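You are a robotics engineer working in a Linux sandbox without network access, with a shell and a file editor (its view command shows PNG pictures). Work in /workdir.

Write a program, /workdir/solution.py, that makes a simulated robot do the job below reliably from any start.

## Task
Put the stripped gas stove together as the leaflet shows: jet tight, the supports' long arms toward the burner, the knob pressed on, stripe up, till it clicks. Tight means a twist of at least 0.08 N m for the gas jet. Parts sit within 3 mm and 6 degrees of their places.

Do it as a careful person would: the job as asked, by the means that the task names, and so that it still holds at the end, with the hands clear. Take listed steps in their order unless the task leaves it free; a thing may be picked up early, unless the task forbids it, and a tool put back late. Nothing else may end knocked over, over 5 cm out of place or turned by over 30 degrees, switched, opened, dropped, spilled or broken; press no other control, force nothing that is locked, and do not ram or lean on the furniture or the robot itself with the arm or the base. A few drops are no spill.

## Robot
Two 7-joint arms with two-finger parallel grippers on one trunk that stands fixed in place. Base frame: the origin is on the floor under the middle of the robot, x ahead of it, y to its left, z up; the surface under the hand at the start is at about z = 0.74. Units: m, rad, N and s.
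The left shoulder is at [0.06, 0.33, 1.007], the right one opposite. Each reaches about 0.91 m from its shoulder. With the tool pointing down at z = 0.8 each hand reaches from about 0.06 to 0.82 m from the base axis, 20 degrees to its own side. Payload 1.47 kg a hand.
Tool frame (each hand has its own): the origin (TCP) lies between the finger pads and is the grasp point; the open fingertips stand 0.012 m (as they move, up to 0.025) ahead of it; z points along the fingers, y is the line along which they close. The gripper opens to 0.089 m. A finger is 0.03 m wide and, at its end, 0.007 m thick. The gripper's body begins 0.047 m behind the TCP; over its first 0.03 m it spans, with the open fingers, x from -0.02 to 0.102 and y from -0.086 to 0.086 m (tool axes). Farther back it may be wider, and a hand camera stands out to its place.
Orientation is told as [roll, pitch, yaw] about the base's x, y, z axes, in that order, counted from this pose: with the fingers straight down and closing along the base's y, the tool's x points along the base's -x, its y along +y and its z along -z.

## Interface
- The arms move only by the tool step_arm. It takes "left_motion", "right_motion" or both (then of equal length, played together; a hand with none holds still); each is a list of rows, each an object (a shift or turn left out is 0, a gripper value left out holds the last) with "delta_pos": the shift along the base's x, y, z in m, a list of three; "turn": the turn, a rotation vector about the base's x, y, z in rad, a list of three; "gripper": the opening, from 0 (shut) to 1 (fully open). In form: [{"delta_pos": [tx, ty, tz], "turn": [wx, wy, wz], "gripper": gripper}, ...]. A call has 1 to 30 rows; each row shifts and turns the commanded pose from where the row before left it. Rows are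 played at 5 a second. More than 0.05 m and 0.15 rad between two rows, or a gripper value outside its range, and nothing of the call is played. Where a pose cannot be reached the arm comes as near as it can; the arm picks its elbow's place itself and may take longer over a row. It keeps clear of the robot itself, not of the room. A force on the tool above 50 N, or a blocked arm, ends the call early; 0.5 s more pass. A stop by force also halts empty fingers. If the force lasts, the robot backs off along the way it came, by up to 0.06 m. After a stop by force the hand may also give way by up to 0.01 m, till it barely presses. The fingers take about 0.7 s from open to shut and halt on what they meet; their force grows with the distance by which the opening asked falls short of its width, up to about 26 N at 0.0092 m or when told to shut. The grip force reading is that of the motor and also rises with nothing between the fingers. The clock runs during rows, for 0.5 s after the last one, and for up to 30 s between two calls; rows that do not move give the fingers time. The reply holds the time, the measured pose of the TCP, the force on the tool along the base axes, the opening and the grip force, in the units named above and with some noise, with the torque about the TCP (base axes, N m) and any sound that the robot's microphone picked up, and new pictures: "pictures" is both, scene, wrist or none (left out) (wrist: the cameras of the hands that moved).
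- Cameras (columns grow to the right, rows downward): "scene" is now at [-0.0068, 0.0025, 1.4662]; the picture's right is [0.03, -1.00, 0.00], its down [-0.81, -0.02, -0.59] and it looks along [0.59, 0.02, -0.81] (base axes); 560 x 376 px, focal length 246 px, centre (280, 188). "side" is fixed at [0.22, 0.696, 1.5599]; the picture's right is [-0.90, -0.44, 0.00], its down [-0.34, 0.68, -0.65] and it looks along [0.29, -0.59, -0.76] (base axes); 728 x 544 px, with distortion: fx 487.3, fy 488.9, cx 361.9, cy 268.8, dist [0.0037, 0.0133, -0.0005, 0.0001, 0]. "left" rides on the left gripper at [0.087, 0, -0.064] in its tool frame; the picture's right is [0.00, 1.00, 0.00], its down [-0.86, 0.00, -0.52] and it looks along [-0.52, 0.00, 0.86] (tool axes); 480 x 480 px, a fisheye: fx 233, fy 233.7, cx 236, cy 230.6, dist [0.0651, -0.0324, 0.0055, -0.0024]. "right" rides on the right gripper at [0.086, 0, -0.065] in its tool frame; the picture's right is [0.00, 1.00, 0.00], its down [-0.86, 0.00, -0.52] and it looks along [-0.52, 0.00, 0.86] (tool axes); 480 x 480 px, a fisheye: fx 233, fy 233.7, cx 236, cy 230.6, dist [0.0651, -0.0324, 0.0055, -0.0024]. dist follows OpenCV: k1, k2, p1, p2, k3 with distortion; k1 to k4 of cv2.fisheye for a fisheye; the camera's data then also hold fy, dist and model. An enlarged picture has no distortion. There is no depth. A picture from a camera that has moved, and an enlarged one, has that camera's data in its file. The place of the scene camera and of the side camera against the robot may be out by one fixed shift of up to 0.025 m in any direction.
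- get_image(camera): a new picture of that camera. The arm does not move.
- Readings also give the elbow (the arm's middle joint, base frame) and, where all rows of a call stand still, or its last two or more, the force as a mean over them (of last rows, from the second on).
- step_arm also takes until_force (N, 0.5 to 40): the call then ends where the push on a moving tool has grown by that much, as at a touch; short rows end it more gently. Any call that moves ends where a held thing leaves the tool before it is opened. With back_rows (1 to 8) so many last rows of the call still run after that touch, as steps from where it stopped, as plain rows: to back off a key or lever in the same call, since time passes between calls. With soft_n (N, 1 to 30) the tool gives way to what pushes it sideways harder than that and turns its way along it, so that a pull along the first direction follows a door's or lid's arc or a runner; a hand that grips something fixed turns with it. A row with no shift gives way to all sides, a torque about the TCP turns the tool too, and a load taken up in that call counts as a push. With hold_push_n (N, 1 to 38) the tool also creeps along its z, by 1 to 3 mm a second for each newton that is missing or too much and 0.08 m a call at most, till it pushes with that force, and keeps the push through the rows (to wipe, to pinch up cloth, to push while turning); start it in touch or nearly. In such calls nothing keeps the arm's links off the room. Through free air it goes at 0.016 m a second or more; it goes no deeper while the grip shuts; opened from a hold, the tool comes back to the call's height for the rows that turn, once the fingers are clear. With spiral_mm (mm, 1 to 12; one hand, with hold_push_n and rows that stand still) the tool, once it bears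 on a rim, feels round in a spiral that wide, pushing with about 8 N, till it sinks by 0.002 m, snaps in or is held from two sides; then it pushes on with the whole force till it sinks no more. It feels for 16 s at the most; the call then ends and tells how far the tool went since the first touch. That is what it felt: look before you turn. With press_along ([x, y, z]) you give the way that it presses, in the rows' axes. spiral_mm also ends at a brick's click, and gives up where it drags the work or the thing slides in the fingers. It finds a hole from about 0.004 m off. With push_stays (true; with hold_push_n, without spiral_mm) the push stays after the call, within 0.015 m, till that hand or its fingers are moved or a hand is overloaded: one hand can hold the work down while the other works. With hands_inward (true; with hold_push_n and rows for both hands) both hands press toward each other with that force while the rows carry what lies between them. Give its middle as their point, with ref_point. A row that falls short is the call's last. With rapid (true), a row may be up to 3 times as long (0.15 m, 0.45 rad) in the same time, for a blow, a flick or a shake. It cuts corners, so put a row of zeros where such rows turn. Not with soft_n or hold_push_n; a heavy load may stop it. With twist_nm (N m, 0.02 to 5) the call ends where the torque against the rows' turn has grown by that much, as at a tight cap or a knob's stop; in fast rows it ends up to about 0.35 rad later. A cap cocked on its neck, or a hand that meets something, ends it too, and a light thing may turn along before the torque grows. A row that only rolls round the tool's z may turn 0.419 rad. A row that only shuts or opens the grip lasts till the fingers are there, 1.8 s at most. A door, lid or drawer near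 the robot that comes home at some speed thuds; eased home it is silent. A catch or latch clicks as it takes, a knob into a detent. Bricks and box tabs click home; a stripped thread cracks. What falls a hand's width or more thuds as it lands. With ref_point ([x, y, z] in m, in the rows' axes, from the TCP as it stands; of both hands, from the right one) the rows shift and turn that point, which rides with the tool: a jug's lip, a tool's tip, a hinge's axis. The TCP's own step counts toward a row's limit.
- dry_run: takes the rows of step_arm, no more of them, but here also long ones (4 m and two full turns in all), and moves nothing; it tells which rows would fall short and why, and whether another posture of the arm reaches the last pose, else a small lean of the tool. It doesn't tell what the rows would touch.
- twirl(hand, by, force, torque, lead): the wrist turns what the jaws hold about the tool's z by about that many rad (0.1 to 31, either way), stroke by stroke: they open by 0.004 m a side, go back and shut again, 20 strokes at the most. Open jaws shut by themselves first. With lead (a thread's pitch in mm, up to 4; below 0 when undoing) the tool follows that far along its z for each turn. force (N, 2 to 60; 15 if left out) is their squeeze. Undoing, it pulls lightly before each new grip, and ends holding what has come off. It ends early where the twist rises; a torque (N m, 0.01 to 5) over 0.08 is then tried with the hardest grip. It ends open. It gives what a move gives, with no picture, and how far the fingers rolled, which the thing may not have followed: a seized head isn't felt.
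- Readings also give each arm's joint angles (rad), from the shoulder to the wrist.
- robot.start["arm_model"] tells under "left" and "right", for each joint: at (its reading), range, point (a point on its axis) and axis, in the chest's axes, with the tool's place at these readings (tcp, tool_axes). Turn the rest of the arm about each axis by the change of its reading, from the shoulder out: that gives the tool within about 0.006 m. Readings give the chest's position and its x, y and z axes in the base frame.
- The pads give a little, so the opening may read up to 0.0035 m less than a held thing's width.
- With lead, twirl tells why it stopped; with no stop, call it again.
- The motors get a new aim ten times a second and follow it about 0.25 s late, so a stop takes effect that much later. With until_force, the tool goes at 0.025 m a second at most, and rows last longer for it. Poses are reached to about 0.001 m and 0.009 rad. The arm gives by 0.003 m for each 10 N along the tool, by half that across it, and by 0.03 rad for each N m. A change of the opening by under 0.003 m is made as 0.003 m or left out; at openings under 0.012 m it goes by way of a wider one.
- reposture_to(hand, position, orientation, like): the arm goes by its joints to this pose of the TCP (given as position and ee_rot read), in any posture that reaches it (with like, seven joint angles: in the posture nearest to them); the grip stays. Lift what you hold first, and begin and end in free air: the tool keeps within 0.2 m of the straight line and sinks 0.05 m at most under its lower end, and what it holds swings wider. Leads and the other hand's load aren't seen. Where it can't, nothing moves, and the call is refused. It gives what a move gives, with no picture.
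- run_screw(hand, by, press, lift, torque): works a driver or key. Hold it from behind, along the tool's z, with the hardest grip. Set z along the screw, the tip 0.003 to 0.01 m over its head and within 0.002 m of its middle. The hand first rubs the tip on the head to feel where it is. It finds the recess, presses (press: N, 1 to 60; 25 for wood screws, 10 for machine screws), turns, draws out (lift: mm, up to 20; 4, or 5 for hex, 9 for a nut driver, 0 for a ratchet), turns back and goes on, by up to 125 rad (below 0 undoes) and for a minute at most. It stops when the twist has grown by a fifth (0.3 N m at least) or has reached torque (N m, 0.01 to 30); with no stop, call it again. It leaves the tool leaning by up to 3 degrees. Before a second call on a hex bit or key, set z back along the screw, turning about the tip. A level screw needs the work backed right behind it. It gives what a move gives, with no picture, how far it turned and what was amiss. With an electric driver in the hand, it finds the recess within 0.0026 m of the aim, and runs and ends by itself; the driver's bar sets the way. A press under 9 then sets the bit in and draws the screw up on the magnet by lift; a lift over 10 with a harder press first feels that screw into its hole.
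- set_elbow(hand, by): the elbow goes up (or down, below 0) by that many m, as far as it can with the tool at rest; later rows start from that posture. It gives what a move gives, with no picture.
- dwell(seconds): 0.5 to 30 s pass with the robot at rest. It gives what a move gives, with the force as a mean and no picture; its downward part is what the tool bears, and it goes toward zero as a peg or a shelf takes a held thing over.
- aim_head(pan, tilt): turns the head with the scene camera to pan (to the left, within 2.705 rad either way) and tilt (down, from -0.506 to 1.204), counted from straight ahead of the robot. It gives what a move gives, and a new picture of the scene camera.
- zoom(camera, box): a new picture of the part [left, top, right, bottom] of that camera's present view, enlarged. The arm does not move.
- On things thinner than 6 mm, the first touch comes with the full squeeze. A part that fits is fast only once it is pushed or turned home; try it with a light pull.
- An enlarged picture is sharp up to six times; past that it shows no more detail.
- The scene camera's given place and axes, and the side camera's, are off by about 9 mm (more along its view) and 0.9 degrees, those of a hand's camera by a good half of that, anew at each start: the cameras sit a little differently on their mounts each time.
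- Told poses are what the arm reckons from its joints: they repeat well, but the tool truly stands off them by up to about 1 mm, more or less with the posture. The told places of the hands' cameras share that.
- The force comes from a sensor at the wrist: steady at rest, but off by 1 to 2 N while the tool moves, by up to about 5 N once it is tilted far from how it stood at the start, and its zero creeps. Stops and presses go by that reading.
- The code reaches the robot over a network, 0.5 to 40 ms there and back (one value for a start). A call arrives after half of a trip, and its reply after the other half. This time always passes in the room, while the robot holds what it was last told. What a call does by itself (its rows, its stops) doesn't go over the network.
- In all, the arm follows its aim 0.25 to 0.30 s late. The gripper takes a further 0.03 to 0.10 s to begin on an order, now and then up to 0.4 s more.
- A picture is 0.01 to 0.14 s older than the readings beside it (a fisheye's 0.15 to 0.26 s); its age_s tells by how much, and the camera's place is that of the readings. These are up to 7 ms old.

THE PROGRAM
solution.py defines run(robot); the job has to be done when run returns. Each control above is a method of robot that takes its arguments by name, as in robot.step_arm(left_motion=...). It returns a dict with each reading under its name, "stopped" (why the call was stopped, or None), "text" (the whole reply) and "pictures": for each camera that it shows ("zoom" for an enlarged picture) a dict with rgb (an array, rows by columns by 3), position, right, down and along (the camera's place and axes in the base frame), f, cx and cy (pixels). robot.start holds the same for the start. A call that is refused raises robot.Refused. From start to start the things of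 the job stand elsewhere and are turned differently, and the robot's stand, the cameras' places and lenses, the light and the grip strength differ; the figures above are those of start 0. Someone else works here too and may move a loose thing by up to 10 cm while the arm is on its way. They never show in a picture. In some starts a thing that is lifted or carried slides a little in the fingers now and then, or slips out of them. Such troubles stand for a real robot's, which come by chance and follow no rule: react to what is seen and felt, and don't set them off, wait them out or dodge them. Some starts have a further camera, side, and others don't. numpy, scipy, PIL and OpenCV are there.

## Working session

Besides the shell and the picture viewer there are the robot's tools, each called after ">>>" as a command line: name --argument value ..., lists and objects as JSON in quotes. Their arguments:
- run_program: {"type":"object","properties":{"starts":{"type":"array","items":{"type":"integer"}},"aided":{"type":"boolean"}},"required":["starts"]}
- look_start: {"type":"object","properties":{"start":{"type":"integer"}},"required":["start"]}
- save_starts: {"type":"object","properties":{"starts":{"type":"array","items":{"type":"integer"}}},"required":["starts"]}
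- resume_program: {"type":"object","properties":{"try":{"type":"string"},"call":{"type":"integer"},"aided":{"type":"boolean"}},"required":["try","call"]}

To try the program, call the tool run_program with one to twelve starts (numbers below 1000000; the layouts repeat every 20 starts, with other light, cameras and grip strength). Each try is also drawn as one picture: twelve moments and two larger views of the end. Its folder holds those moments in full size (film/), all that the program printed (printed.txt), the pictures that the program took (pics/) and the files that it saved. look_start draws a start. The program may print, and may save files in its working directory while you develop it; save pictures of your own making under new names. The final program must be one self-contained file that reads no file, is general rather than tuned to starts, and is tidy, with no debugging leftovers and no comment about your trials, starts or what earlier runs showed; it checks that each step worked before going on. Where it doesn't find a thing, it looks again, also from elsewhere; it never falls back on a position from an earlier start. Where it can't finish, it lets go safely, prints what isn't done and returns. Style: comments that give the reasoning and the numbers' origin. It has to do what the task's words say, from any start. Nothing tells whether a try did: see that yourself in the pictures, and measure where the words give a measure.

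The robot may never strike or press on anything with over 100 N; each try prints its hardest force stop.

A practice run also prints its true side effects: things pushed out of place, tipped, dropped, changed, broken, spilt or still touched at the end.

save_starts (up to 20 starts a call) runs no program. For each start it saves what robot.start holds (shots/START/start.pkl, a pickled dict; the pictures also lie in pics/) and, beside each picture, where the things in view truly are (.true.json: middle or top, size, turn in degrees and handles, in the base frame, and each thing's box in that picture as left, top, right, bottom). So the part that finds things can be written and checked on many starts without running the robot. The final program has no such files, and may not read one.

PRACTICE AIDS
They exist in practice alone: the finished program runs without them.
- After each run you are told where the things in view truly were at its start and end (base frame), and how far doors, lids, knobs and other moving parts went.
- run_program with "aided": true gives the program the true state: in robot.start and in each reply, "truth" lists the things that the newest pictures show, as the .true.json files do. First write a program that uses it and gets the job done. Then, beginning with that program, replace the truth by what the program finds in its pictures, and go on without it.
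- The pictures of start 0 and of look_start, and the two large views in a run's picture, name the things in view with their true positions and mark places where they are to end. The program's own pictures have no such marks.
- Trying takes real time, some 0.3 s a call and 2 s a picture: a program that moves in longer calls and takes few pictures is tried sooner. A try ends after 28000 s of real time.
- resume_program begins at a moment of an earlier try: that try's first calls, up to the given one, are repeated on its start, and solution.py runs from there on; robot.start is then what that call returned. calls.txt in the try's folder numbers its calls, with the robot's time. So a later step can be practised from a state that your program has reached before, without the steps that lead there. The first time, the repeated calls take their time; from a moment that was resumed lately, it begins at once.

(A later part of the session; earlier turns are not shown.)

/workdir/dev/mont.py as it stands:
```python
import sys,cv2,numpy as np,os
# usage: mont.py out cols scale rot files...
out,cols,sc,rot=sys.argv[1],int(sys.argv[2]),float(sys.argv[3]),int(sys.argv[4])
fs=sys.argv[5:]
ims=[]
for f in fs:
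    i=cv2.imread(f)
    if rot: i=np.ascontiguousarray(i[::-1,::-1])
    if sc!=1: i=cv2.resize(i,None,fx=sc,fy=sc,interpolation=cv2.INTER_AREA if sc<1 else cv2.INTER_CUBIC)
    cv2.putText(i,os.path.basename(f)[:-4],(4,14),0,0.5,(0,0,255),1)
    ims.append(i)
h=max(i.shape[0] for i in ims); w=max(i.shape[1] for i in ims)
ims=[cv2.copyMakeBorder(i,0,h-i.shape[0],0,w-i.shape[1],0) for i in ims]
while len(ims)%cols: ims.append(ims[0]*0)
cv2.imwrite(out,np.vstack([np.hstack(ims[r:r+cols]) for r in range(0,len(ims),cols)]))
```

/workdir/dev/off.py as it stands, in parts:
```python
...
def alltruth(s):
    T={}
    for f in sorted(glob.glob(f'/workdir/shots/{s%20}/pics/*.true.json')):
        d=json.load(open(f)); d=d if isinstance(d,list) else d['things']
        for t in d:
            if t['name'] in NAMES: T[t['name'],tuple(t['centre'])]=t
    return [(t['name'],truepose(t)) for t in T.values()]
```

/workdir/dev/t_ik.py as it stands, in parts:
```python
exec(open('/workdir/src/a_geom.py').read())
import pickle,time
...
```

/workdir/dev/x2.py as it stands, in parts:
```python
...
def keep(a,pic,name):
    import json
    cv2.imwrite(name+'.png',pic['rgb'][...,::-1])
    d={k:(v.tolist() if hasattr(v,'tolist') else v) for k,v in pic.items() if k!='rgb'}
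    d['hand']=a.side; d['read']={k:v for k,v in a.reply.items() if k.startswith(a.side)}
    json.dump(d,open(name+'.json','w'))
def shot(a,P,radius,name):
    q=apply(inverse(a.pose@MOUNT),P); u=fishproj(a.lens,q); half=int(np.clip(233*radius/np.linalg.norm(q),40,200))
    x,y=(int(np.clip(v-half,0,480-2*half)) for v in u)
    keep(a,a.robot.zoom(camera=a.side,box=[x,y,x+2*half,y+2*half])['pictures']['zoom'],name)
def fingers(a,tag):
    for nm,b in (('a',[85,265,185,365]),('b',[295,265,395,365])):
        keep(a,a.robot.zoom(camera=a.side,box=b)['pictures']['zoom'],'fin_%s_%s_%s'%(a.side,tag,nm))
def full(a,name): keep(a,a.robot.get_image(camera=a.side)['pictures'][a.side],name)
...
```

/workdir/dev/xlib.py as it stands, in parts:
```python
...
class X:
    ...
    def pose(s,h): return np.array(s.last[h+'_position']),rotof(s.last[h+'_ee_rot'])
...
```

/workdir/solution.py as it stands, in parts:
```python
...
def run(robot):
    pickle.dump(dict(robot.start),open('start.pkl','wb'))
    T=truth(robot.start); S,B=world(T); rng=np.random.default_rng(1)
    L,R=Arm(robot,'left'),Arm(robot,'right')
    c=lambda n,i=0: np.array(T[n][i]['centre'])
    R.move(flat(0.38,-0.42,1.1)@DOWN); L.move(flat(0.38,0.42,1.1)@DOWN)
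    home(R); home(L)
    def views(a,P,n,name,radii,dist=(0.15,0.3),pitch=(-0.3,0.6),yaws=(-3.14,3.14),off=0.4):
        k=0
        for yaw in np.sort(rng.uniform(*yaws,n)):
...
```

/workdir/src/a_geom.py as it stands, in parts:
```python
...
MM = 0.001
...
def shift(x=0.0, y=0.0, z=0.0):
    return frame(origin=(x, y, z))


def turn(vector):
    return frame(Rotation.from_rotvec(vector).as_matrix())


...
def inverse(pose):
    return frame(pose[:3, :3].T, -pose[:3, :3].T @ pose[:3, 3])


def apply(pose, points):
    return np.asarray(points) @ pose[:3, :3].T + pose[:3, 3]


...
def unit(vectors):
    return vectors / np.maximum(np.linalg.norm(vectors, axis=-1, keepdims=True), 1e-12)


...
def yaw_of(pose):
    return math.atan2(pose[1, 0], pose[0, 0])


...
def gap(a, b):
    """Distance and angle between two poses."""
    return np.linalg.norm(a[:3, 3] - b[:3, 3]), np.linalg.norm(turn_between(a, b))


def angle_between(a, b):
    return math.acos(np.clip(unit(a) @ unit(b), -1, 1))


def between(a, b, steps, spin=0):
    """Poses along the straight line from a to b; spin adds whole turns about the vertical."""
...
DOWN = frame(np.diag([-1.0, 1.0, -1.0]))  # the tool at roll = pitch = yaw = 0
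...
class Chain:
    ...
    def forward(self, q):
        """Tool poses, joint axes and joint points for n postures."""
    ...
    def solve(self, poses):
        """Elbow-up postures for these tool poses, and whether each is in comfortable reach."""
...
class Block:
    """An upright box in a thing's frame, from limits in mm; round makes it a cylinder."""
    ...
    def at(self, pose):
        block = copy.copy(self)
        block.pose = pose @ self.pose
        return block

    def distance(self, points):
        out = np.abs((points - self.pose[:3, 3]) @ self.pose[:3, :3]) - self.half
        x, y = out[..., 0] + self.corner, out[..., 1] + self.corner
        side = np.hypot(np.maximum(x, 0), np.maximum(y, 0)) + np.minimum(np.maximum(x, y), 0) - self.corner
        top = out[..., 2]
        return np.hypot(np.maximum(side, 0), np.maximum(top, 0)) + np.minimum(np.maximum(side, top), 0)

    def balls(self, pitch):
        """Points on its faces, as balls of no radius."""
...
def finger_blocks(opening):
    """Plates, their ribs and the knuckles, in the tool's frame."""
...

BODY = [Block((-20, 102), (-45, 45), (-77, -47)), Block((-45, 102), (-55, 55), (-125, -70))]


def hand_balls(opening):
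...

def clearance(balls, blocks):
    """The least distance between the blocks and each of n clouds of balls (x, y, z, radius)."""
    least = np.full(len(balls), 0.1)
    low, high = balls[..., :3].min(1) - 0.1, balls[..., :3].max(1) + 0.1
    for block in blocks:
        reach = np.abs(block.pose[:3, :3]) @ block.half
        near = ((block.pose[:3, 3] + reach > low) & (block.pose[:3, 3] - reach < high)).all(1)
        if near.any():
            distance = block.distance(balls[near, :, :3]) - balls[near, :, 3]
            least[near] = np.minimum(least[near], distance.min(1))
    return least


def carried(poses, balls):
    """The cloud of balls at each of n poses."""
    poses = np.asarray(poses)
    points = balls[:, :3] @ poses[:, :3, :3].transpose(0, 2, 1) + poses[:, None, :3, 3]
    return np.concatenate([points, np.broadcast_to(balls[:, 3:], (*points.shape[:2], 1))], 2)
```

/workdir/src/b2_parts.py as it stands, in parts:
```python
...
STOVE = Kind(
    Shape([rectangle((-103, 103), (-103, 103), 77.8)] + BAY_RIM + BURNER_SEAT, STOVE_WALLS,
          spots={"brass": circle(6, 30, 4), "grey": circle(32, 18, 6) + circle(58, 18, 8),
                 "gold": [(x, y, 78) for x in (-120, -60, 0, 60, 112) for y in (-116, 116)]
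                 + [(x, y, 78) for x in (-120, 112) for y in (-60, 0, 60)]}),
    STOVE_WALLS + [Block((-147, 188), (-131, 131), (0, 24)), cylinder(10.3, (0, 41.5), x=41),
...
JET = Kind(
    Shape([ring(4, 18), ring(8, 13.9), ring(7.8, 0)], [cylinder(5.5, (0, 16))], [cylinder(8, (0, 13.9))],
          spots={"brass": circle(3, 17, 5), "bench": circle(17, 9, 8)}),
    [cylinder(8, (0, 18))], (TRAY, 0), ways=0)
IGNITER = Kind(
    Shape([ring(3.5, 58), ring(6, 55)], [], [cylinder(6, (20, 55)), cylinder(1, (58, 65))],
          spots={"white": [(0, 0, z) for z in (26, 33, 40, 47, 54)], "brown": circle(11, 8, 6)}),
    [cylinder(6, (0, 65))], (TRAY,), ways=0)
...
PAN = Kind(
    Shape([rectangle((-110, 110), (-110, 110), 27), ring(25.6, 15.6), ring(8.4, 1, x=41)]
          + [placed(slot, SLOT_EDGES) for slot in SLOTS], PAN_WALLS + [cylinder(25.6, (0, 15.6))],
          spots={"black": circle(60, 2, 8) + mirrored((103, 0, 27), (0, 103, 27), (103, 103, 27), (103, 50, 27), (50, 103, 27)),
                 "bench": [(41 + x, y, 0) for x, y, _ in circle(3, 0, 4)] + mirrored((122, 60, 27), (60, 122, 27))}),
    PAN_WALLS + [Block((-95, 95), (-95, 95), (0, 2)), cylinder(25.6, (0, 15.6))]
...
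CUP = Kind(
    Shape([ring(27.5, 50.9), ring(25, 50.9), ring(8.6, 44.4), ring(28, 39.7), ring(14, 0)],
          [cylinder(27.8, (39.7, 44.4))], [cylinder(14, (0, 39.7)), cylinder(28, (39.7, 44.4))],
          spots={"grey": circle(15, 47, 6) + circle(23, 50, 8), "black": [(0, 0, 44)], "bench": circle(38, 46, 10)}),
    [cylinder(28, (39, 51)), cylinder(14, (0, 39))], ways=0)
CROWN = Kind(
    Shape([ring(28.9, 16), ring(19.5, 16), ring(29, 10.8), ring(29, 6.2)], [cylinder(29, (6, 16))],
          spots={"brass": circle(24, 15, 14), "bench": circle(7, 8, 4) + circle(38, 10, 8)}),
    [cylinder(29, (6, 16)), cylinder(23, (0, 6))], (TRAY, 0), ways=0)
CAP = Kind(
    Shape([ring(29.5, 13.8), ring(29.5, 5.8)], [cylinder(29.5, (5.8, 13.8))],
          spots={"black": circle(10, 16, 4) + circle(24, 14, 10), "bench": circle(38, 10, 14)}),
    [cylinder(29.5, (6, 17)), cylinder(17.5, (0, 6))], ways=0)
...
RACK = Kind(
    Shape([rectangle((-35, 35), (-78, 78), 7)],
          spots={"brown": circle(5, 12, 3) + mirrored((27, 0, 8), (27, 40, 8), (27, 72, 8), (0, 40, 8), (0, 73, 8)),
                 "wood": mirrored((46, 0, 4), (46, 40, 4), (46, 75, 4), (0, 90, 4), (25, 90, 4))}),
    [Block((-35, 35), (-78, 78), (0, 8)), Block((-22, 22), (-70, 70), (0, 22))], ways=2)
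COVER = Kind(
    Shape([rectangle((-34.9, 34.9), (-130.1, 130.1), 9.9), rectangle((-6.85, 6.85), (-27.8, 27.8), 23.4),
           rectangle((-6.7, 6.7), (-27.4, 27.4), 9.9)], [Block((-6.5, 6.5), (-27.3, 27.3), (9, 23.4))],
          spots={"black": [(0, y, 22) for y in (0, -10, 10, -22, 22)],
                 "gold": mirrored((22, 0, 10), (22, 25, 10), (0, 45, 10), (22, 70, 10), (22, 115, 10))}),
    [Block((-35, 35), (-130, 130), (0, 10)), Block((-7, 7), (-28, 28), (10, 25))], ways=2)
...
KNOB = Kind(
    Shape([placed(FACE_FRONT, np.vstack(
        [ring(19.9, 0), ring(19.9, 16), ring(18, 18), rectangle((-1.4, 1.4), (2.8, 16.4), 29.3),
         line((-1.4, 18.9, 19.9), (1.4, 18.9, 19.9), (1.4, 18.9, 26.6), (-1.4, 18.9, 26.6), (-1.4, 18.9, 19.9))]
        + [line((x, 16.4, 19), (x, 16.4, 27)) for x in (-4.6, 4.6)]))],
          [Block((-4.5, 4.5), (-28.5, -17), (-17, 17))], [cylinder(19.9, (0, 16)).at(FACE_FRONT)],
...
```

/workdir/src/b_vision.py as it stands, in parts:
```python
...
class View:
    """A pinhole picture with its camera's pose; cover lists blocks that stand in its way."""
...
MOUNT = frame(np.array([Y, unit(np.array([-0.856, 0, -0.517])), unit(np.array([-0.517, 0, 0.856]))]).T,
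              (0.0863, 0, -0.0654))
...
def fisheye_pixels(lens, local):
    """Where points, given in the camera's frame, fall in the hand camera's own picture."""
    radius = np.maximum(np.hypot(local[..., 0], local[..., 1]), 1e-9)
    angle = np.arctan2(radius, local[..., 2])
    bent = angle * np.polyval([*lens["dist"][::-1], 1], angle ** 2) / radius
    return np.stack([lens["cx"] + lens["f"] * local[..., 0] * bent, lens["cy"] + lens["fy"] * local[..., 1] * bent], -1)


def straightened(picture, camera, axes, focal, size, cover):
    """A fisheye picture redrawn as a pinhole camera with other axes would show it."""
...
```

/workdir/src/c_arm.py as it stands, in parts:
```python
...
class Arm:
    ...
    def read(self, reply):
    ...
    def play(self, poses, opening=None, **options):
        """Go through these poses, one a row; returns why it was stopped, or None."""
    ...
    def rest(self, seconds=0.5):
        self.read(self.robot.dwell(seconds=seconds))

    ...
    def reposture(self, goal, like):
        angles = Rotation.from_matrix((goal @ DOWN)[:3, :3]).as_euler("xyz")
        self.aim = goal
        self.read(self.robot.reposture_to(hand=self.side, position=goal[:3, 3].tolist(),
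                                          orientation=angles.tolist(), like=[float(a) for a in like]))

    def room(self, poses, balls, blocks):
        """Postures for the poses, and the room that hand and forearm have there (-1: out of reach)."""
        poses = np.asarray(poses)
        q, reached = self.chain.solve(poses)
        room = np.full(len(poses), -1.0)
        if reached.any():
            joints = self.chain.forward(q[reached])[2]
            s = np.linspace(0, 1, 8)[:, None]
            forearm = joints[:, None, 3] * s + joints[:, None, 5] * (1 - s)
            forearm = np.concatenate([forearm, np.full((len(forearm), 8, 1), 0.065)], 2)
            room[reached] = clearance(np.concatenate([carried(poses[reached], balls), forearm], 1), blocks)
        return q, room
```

View /workdir/view/m.png

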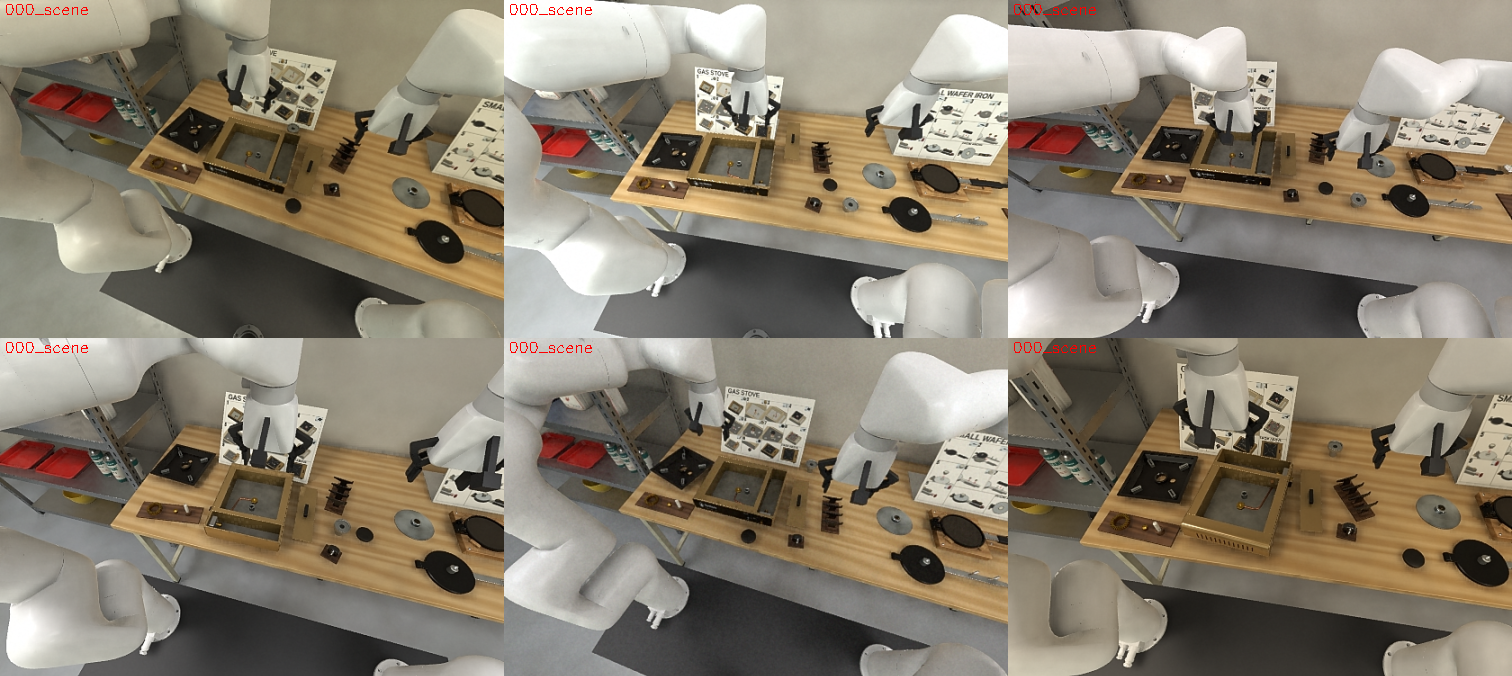

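```bash
cd /workdir; python3 dev/mont.py view/m.png 4 0.75 0 runs/008_start8/stem0_0{1,4,7}.png runs/008_start2/stem0_05.png runs/008_start8/knob0_0{0,3,6,9}.png runs/008_start8/st1_{03,20}.png runs/008_start8/sup1_03.png runs/008_start8/bay0_03.png
```

```text
(no output)
```

View /workdir/view/m.png

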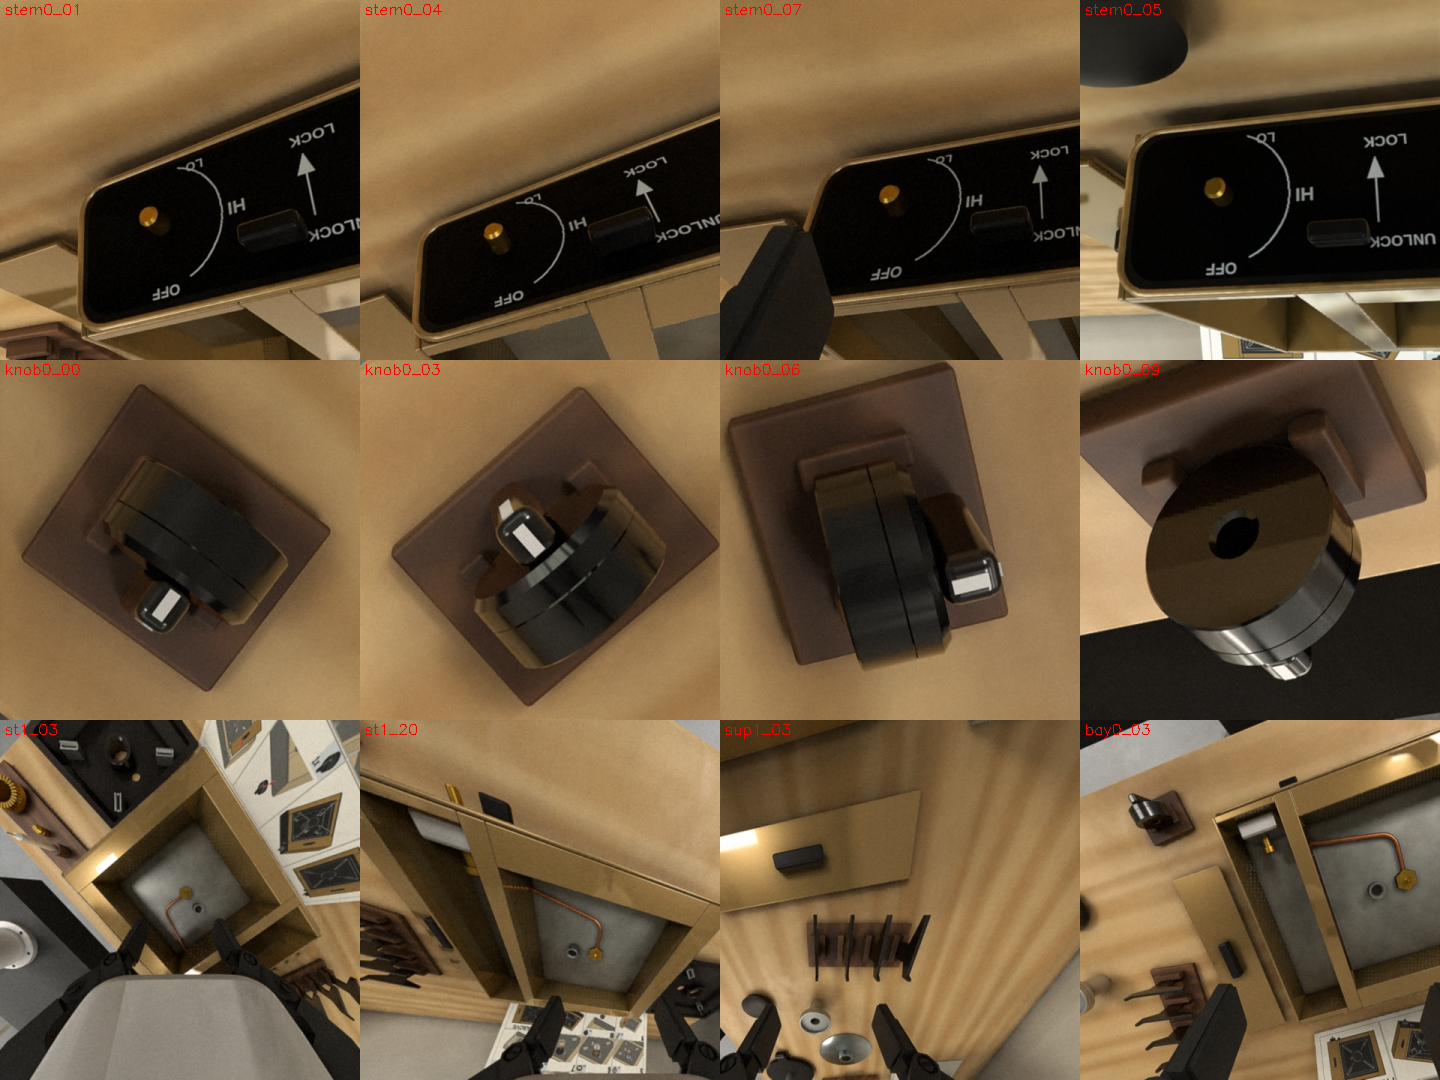

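```bash
cd /workdir; python3 - <<'E'
import re
s=open('src/a_geom.py').read()
old=s[s.index('def clearance('):s.index('def carried(')]
new='''def clearance(balls, blocks):
    """For n clouds of balls (x, y, z, radius), the distance to each block, up to 50 mm."""
    room = np.full((len(balls), len(blocks)), 0.05)
    reach = 0.05 + balls[..., 3:]
    low, high = (balls[..., :3] - reach).min(1), (balls[..., :3] + reach).max(1)
    for k, block in enumerate(blocks):
        span = np.abs(block.pose[:3, :3]) @ block.half
        near = ((block.pose[:3, 3] + span > low) & (block.pose[:3, 3] - span < high)).all(1)
        if near.any():
            room[near, k] = np.minimum(0.05, (block.distance(balls[near, :, :3]) - balls[near, :, 3]).min(1))
    return room


'''
s=s.replace(old,new)
open('src/a_geom.py','w').write(s)

s=open('src/c_arm.py').read()
s=s[:s.index('    def room(self')]
s+='''    def press(self, goal, force, step=MM):
        """Creep toward the goal till the push has grown by that force; True at such a touch.
        A stop comes 0.25 s late, so 1 mm rows (5 mm/s) add only about 4 N."""
        rows = max(1, math.ceil(gap(self.aim, goal)[0] / step))
        return bool(self.play(between(self.aim, goal, np.linspace(0, 1, rows + 1)[1:]), until_force=force))

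    def room(self, q, balls, blocks):
        """In each posture, the distance of the hand and the forearm from each block."""
        tool, _, joints = self.chain.forward(q)
        s = np.linspace(0, 1, 8)[:, None]
        forearm = joints[:, None, 3] * s + joints[:, None, 5] * (1 - s)
        forearm = np.concatenate([forearm, np.full((len(q), 8, 1), 0.065)], 2)
        return np.minimum(clearance(carried(tool, balls), blocks), clearance(forearm, blocks))

    def costs(self, poses, balls, blocks):
        """How awkward each pose is: little room, a stretched arm, a swung elbow, the wrist near its stop."""
        q, reached = self.chain.solve(poses)
        costs = np.full(len(q), np.inf)
        if reached.any():
            q = q[reached]
            room = self.room(q, balls, blocks)
            tight = (np.maximum(0, 1 - room / (12 * MM)) ** 2).sum(1) * 6
            posture = (np.maximum(0, 1.1 - q[:, 3]) / 0.2) ** 2 + (q[:, 2] / 0.2) ** 2
            posture += (np.maximum(0, np.abs(q[:, 6]) - 2.2) / 0.3) ** 2 + 0.02 * (q[:, 6] - self.joints[6]) ** 2
            costs[reached] = np.where(room.min(1) > 0.3 * MM, tight + posture, np.inf)
        return costs

    def own_cover(self):
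        """The parts of the hand that stand in its camera's way."""
        return [block.at(self.pose) for block in finger_blocks(self.opening) + [PALM]]

    def zoom(self, box):
        return self.robot.zoom(camera=self.side, box=[int(edge) for edge in box])["pictures"]["zoom"]

    def look(self, point, radius, cover=()):
        """A picture of what lies within that radius of the point; None if that is out of view."""
        camera, cover = self.pose @ self.mount, self.own_cover() + list(cover)
        local = apply(inverse(camera), point)
        if angle_between(local, Z) > 1.0:
            return None
        spread = radius / np.linalg.norm(local)
        half = max(40, round(self.lens["f"] * spread))  # a box of 80 px is as sharp as it gets
        if half > 110:
            along = unit(point - camera[:3, 3])
            down = unit(np.cross(along, camera[:3, 0]))
            axes = np.array([np.cross(down, along), down, along]).T
            return self.wide_view(axes, 300, 2 * round(300 * min(1.2, 1.1 * spread)), cover)
        corner = np.clip(np.rint(fisheye_pixels(self.lens, local)) - half, 0, 480 - 2 * half)
        picture = self.zoom([*corner, *corner + 2 * half])
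        return View(picture["rgb"], camera, picture["f"], (picture["cx"], picture["cy"]), cover)

    def wide_view(self, axes, focal, size, cover):
        picture = self.robot.get_image(camera=self.side)["pictures"][self.side]
        return straightened(picture, self.pose @ self.mount, axes, focal, size, cover)
'''
open('src/c_arm.py','w').write(s)
s=open('src/a_geom.py').read()
s=s.replace('''Block((-45, 102), (-55, 55), (-125, -70))]
''','''Block((-45, 102), (-55, 55), (-125, -70))]
PALM = Block((-40, 32), (-48, 48), (-130, -47))  # the part of the body that the camera sees
''')
open('src/a_geom.py','w').write(s)
E
cat > dev/t8.py <<'E'
exec(open('/workdir/dev/off.py').read())
R={}
for s in range(20):
    for n,p in alltruth(s): R.setdefault(n,[]).append([p[0,3],p[1,3],math.degrees(yaw_of(p))])
for n,v in R.items():
    v=np.array(v); print(n,len(v),v.min(0),v.max(0))
print(np.array(R['gas knob'])[:,2]); print(np.array(R['drip pan'])[:,2]);print(np.array(R['leaflet']).T)
E
OMP_NUM_THREADS=1 python3 dev/t8.py
```

```text
stripped gas stove 20 [   0.44    0.08 -180.  ] [ 0.6   0.26 -7.  ]
spark igniter 20 [  0.27   0.33 -98.  ] [  0.52   0.5  -83.  ]
drip pan 20 [   0.47    0.41 -174.  ] [  0.73   0.57 158.  ]
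burner cup 20 [   0.35   -0.38 -159.  ] [  0.84   0.07 173.  ]
burner crown 20 [  0.26   0.47 -98.  ] [  0.53   0.63 -83.  ]
burner cap 20 [   0.27   -0.39 -163.  ] [  0.61   0.15 163.  ]
canister bay cover 20 [   0.48   -0.14 -180.  ] [ 0.73  0.01 94.  ]
pan support 80 [   0.42   -0.26 -124.  ] [  0.85  -0.13 -62.  ]
gas jet 20 [  0.27   0.38 -98.  ] [  0.52   0.55 -83.  ]
gas knob 20 [   0.3    -0.24 -124.  ] [  0.49  -0.03 -64.  ]
support rack 16 [   0.48   -0.26 -106.  ] [  0.69  -0.14 -62.  ]
leaflet 1 [  0.75   0.09 -99.  ] [  0.75   0.09 -99.  ]
[ -70.  -87.  -64.  -72.  -72.  -76.  -98. -108.  -86.  -82.  -83. -112. -111.  -82.  -96.  -79. -124.  -76.  -97.  -94.]
[ -88.  -90.   85.  -95. -109.  -10.  -80.  -88.  -86.   91.  -85.    4.   -6. -108. -174. -172.  158. -173.  -90.  -70.]
[[  0.75]
 [  0.09]
 [-99.  ]]
```

```bash
cd /workdir; cat > dev/e7.py <<'E'
NAMES={'stripped gas stove':STOVE,'gas jet':JET,'spark igniter':IGNITER,'drip pan':PAN,'burner cup':CUP,'burner crown':CROWN,'burner cap':CAP,'support rack':RACK,'canister bay cover':COVER,'gas knob':KNOB}
def run(robot):
    pickle.dump(dict(robot.start),open('start.pkl','wb'))
    L,R=Arm(robot,'left'),Arm(robot,'right')
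    log=open('log.txt','w')
    def st(a,x,y):
        g=shift(x,y,1.08)@turn(-Y*0.52)@turn(Z*math.pi)@DOWN
        q,ok=a.chain.solve([g]); t=a.reply['time']; a.reposture(g,q[0]); a.rest()
        print(a.side,x,y,ok,a.joints,a.reply['time']-t,a.reply['stopped'],file=log)
    st(R,0.3,-0.42); st(L,0.3,0.5)
    allt=[]
    for a,pts in ((L,((0.3,0.5),(0.55,0.45),(0.55,0.15),(0.3,0.18))),(R,((0.3,-0.3),(0.55,-0.3),(0.55,-0.05),(0.3,-0.05)))):
        for k,(x,y) in enumerate(pts):
            st(a,x,y)
            if k<2: fingers(a,str(k))
            r=robot.get_image(camera=a.side); keep(a,r['pictures'][a.side],'sv_%s%d'%(a.side,k)); allt+=r['truth']
            cam=a.pose@MOUNT
            for t in r['truth']:
                if t['name'] in NAMES and t['name'] not in('stripped gas stove',) and np.hypot(t['centre'][0]-cam[0,3]-0.08,t['centre'][1]-cam[1,3])<0.24:
                    shot(a,np.array(t['centre']),NAMES[t['name']].shape.radius+0.02,'zm_%s%d_%s'%(a.side,k,t['name'].split()[-1]))
        st(a,0.3,0.5 if a is L else -0.42)
    pickle.dump(allt,open('allt.pkl','wb'))
E
cat src/a_geom.py src/b_vision.py src/b2_parts.py src/c_arm.py dev/x2.py dev/e7.py > solution.py; python3 -c "import ast;ast.parse(open('/workdir/solution.py').read())"
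```

```text
(no output)
```

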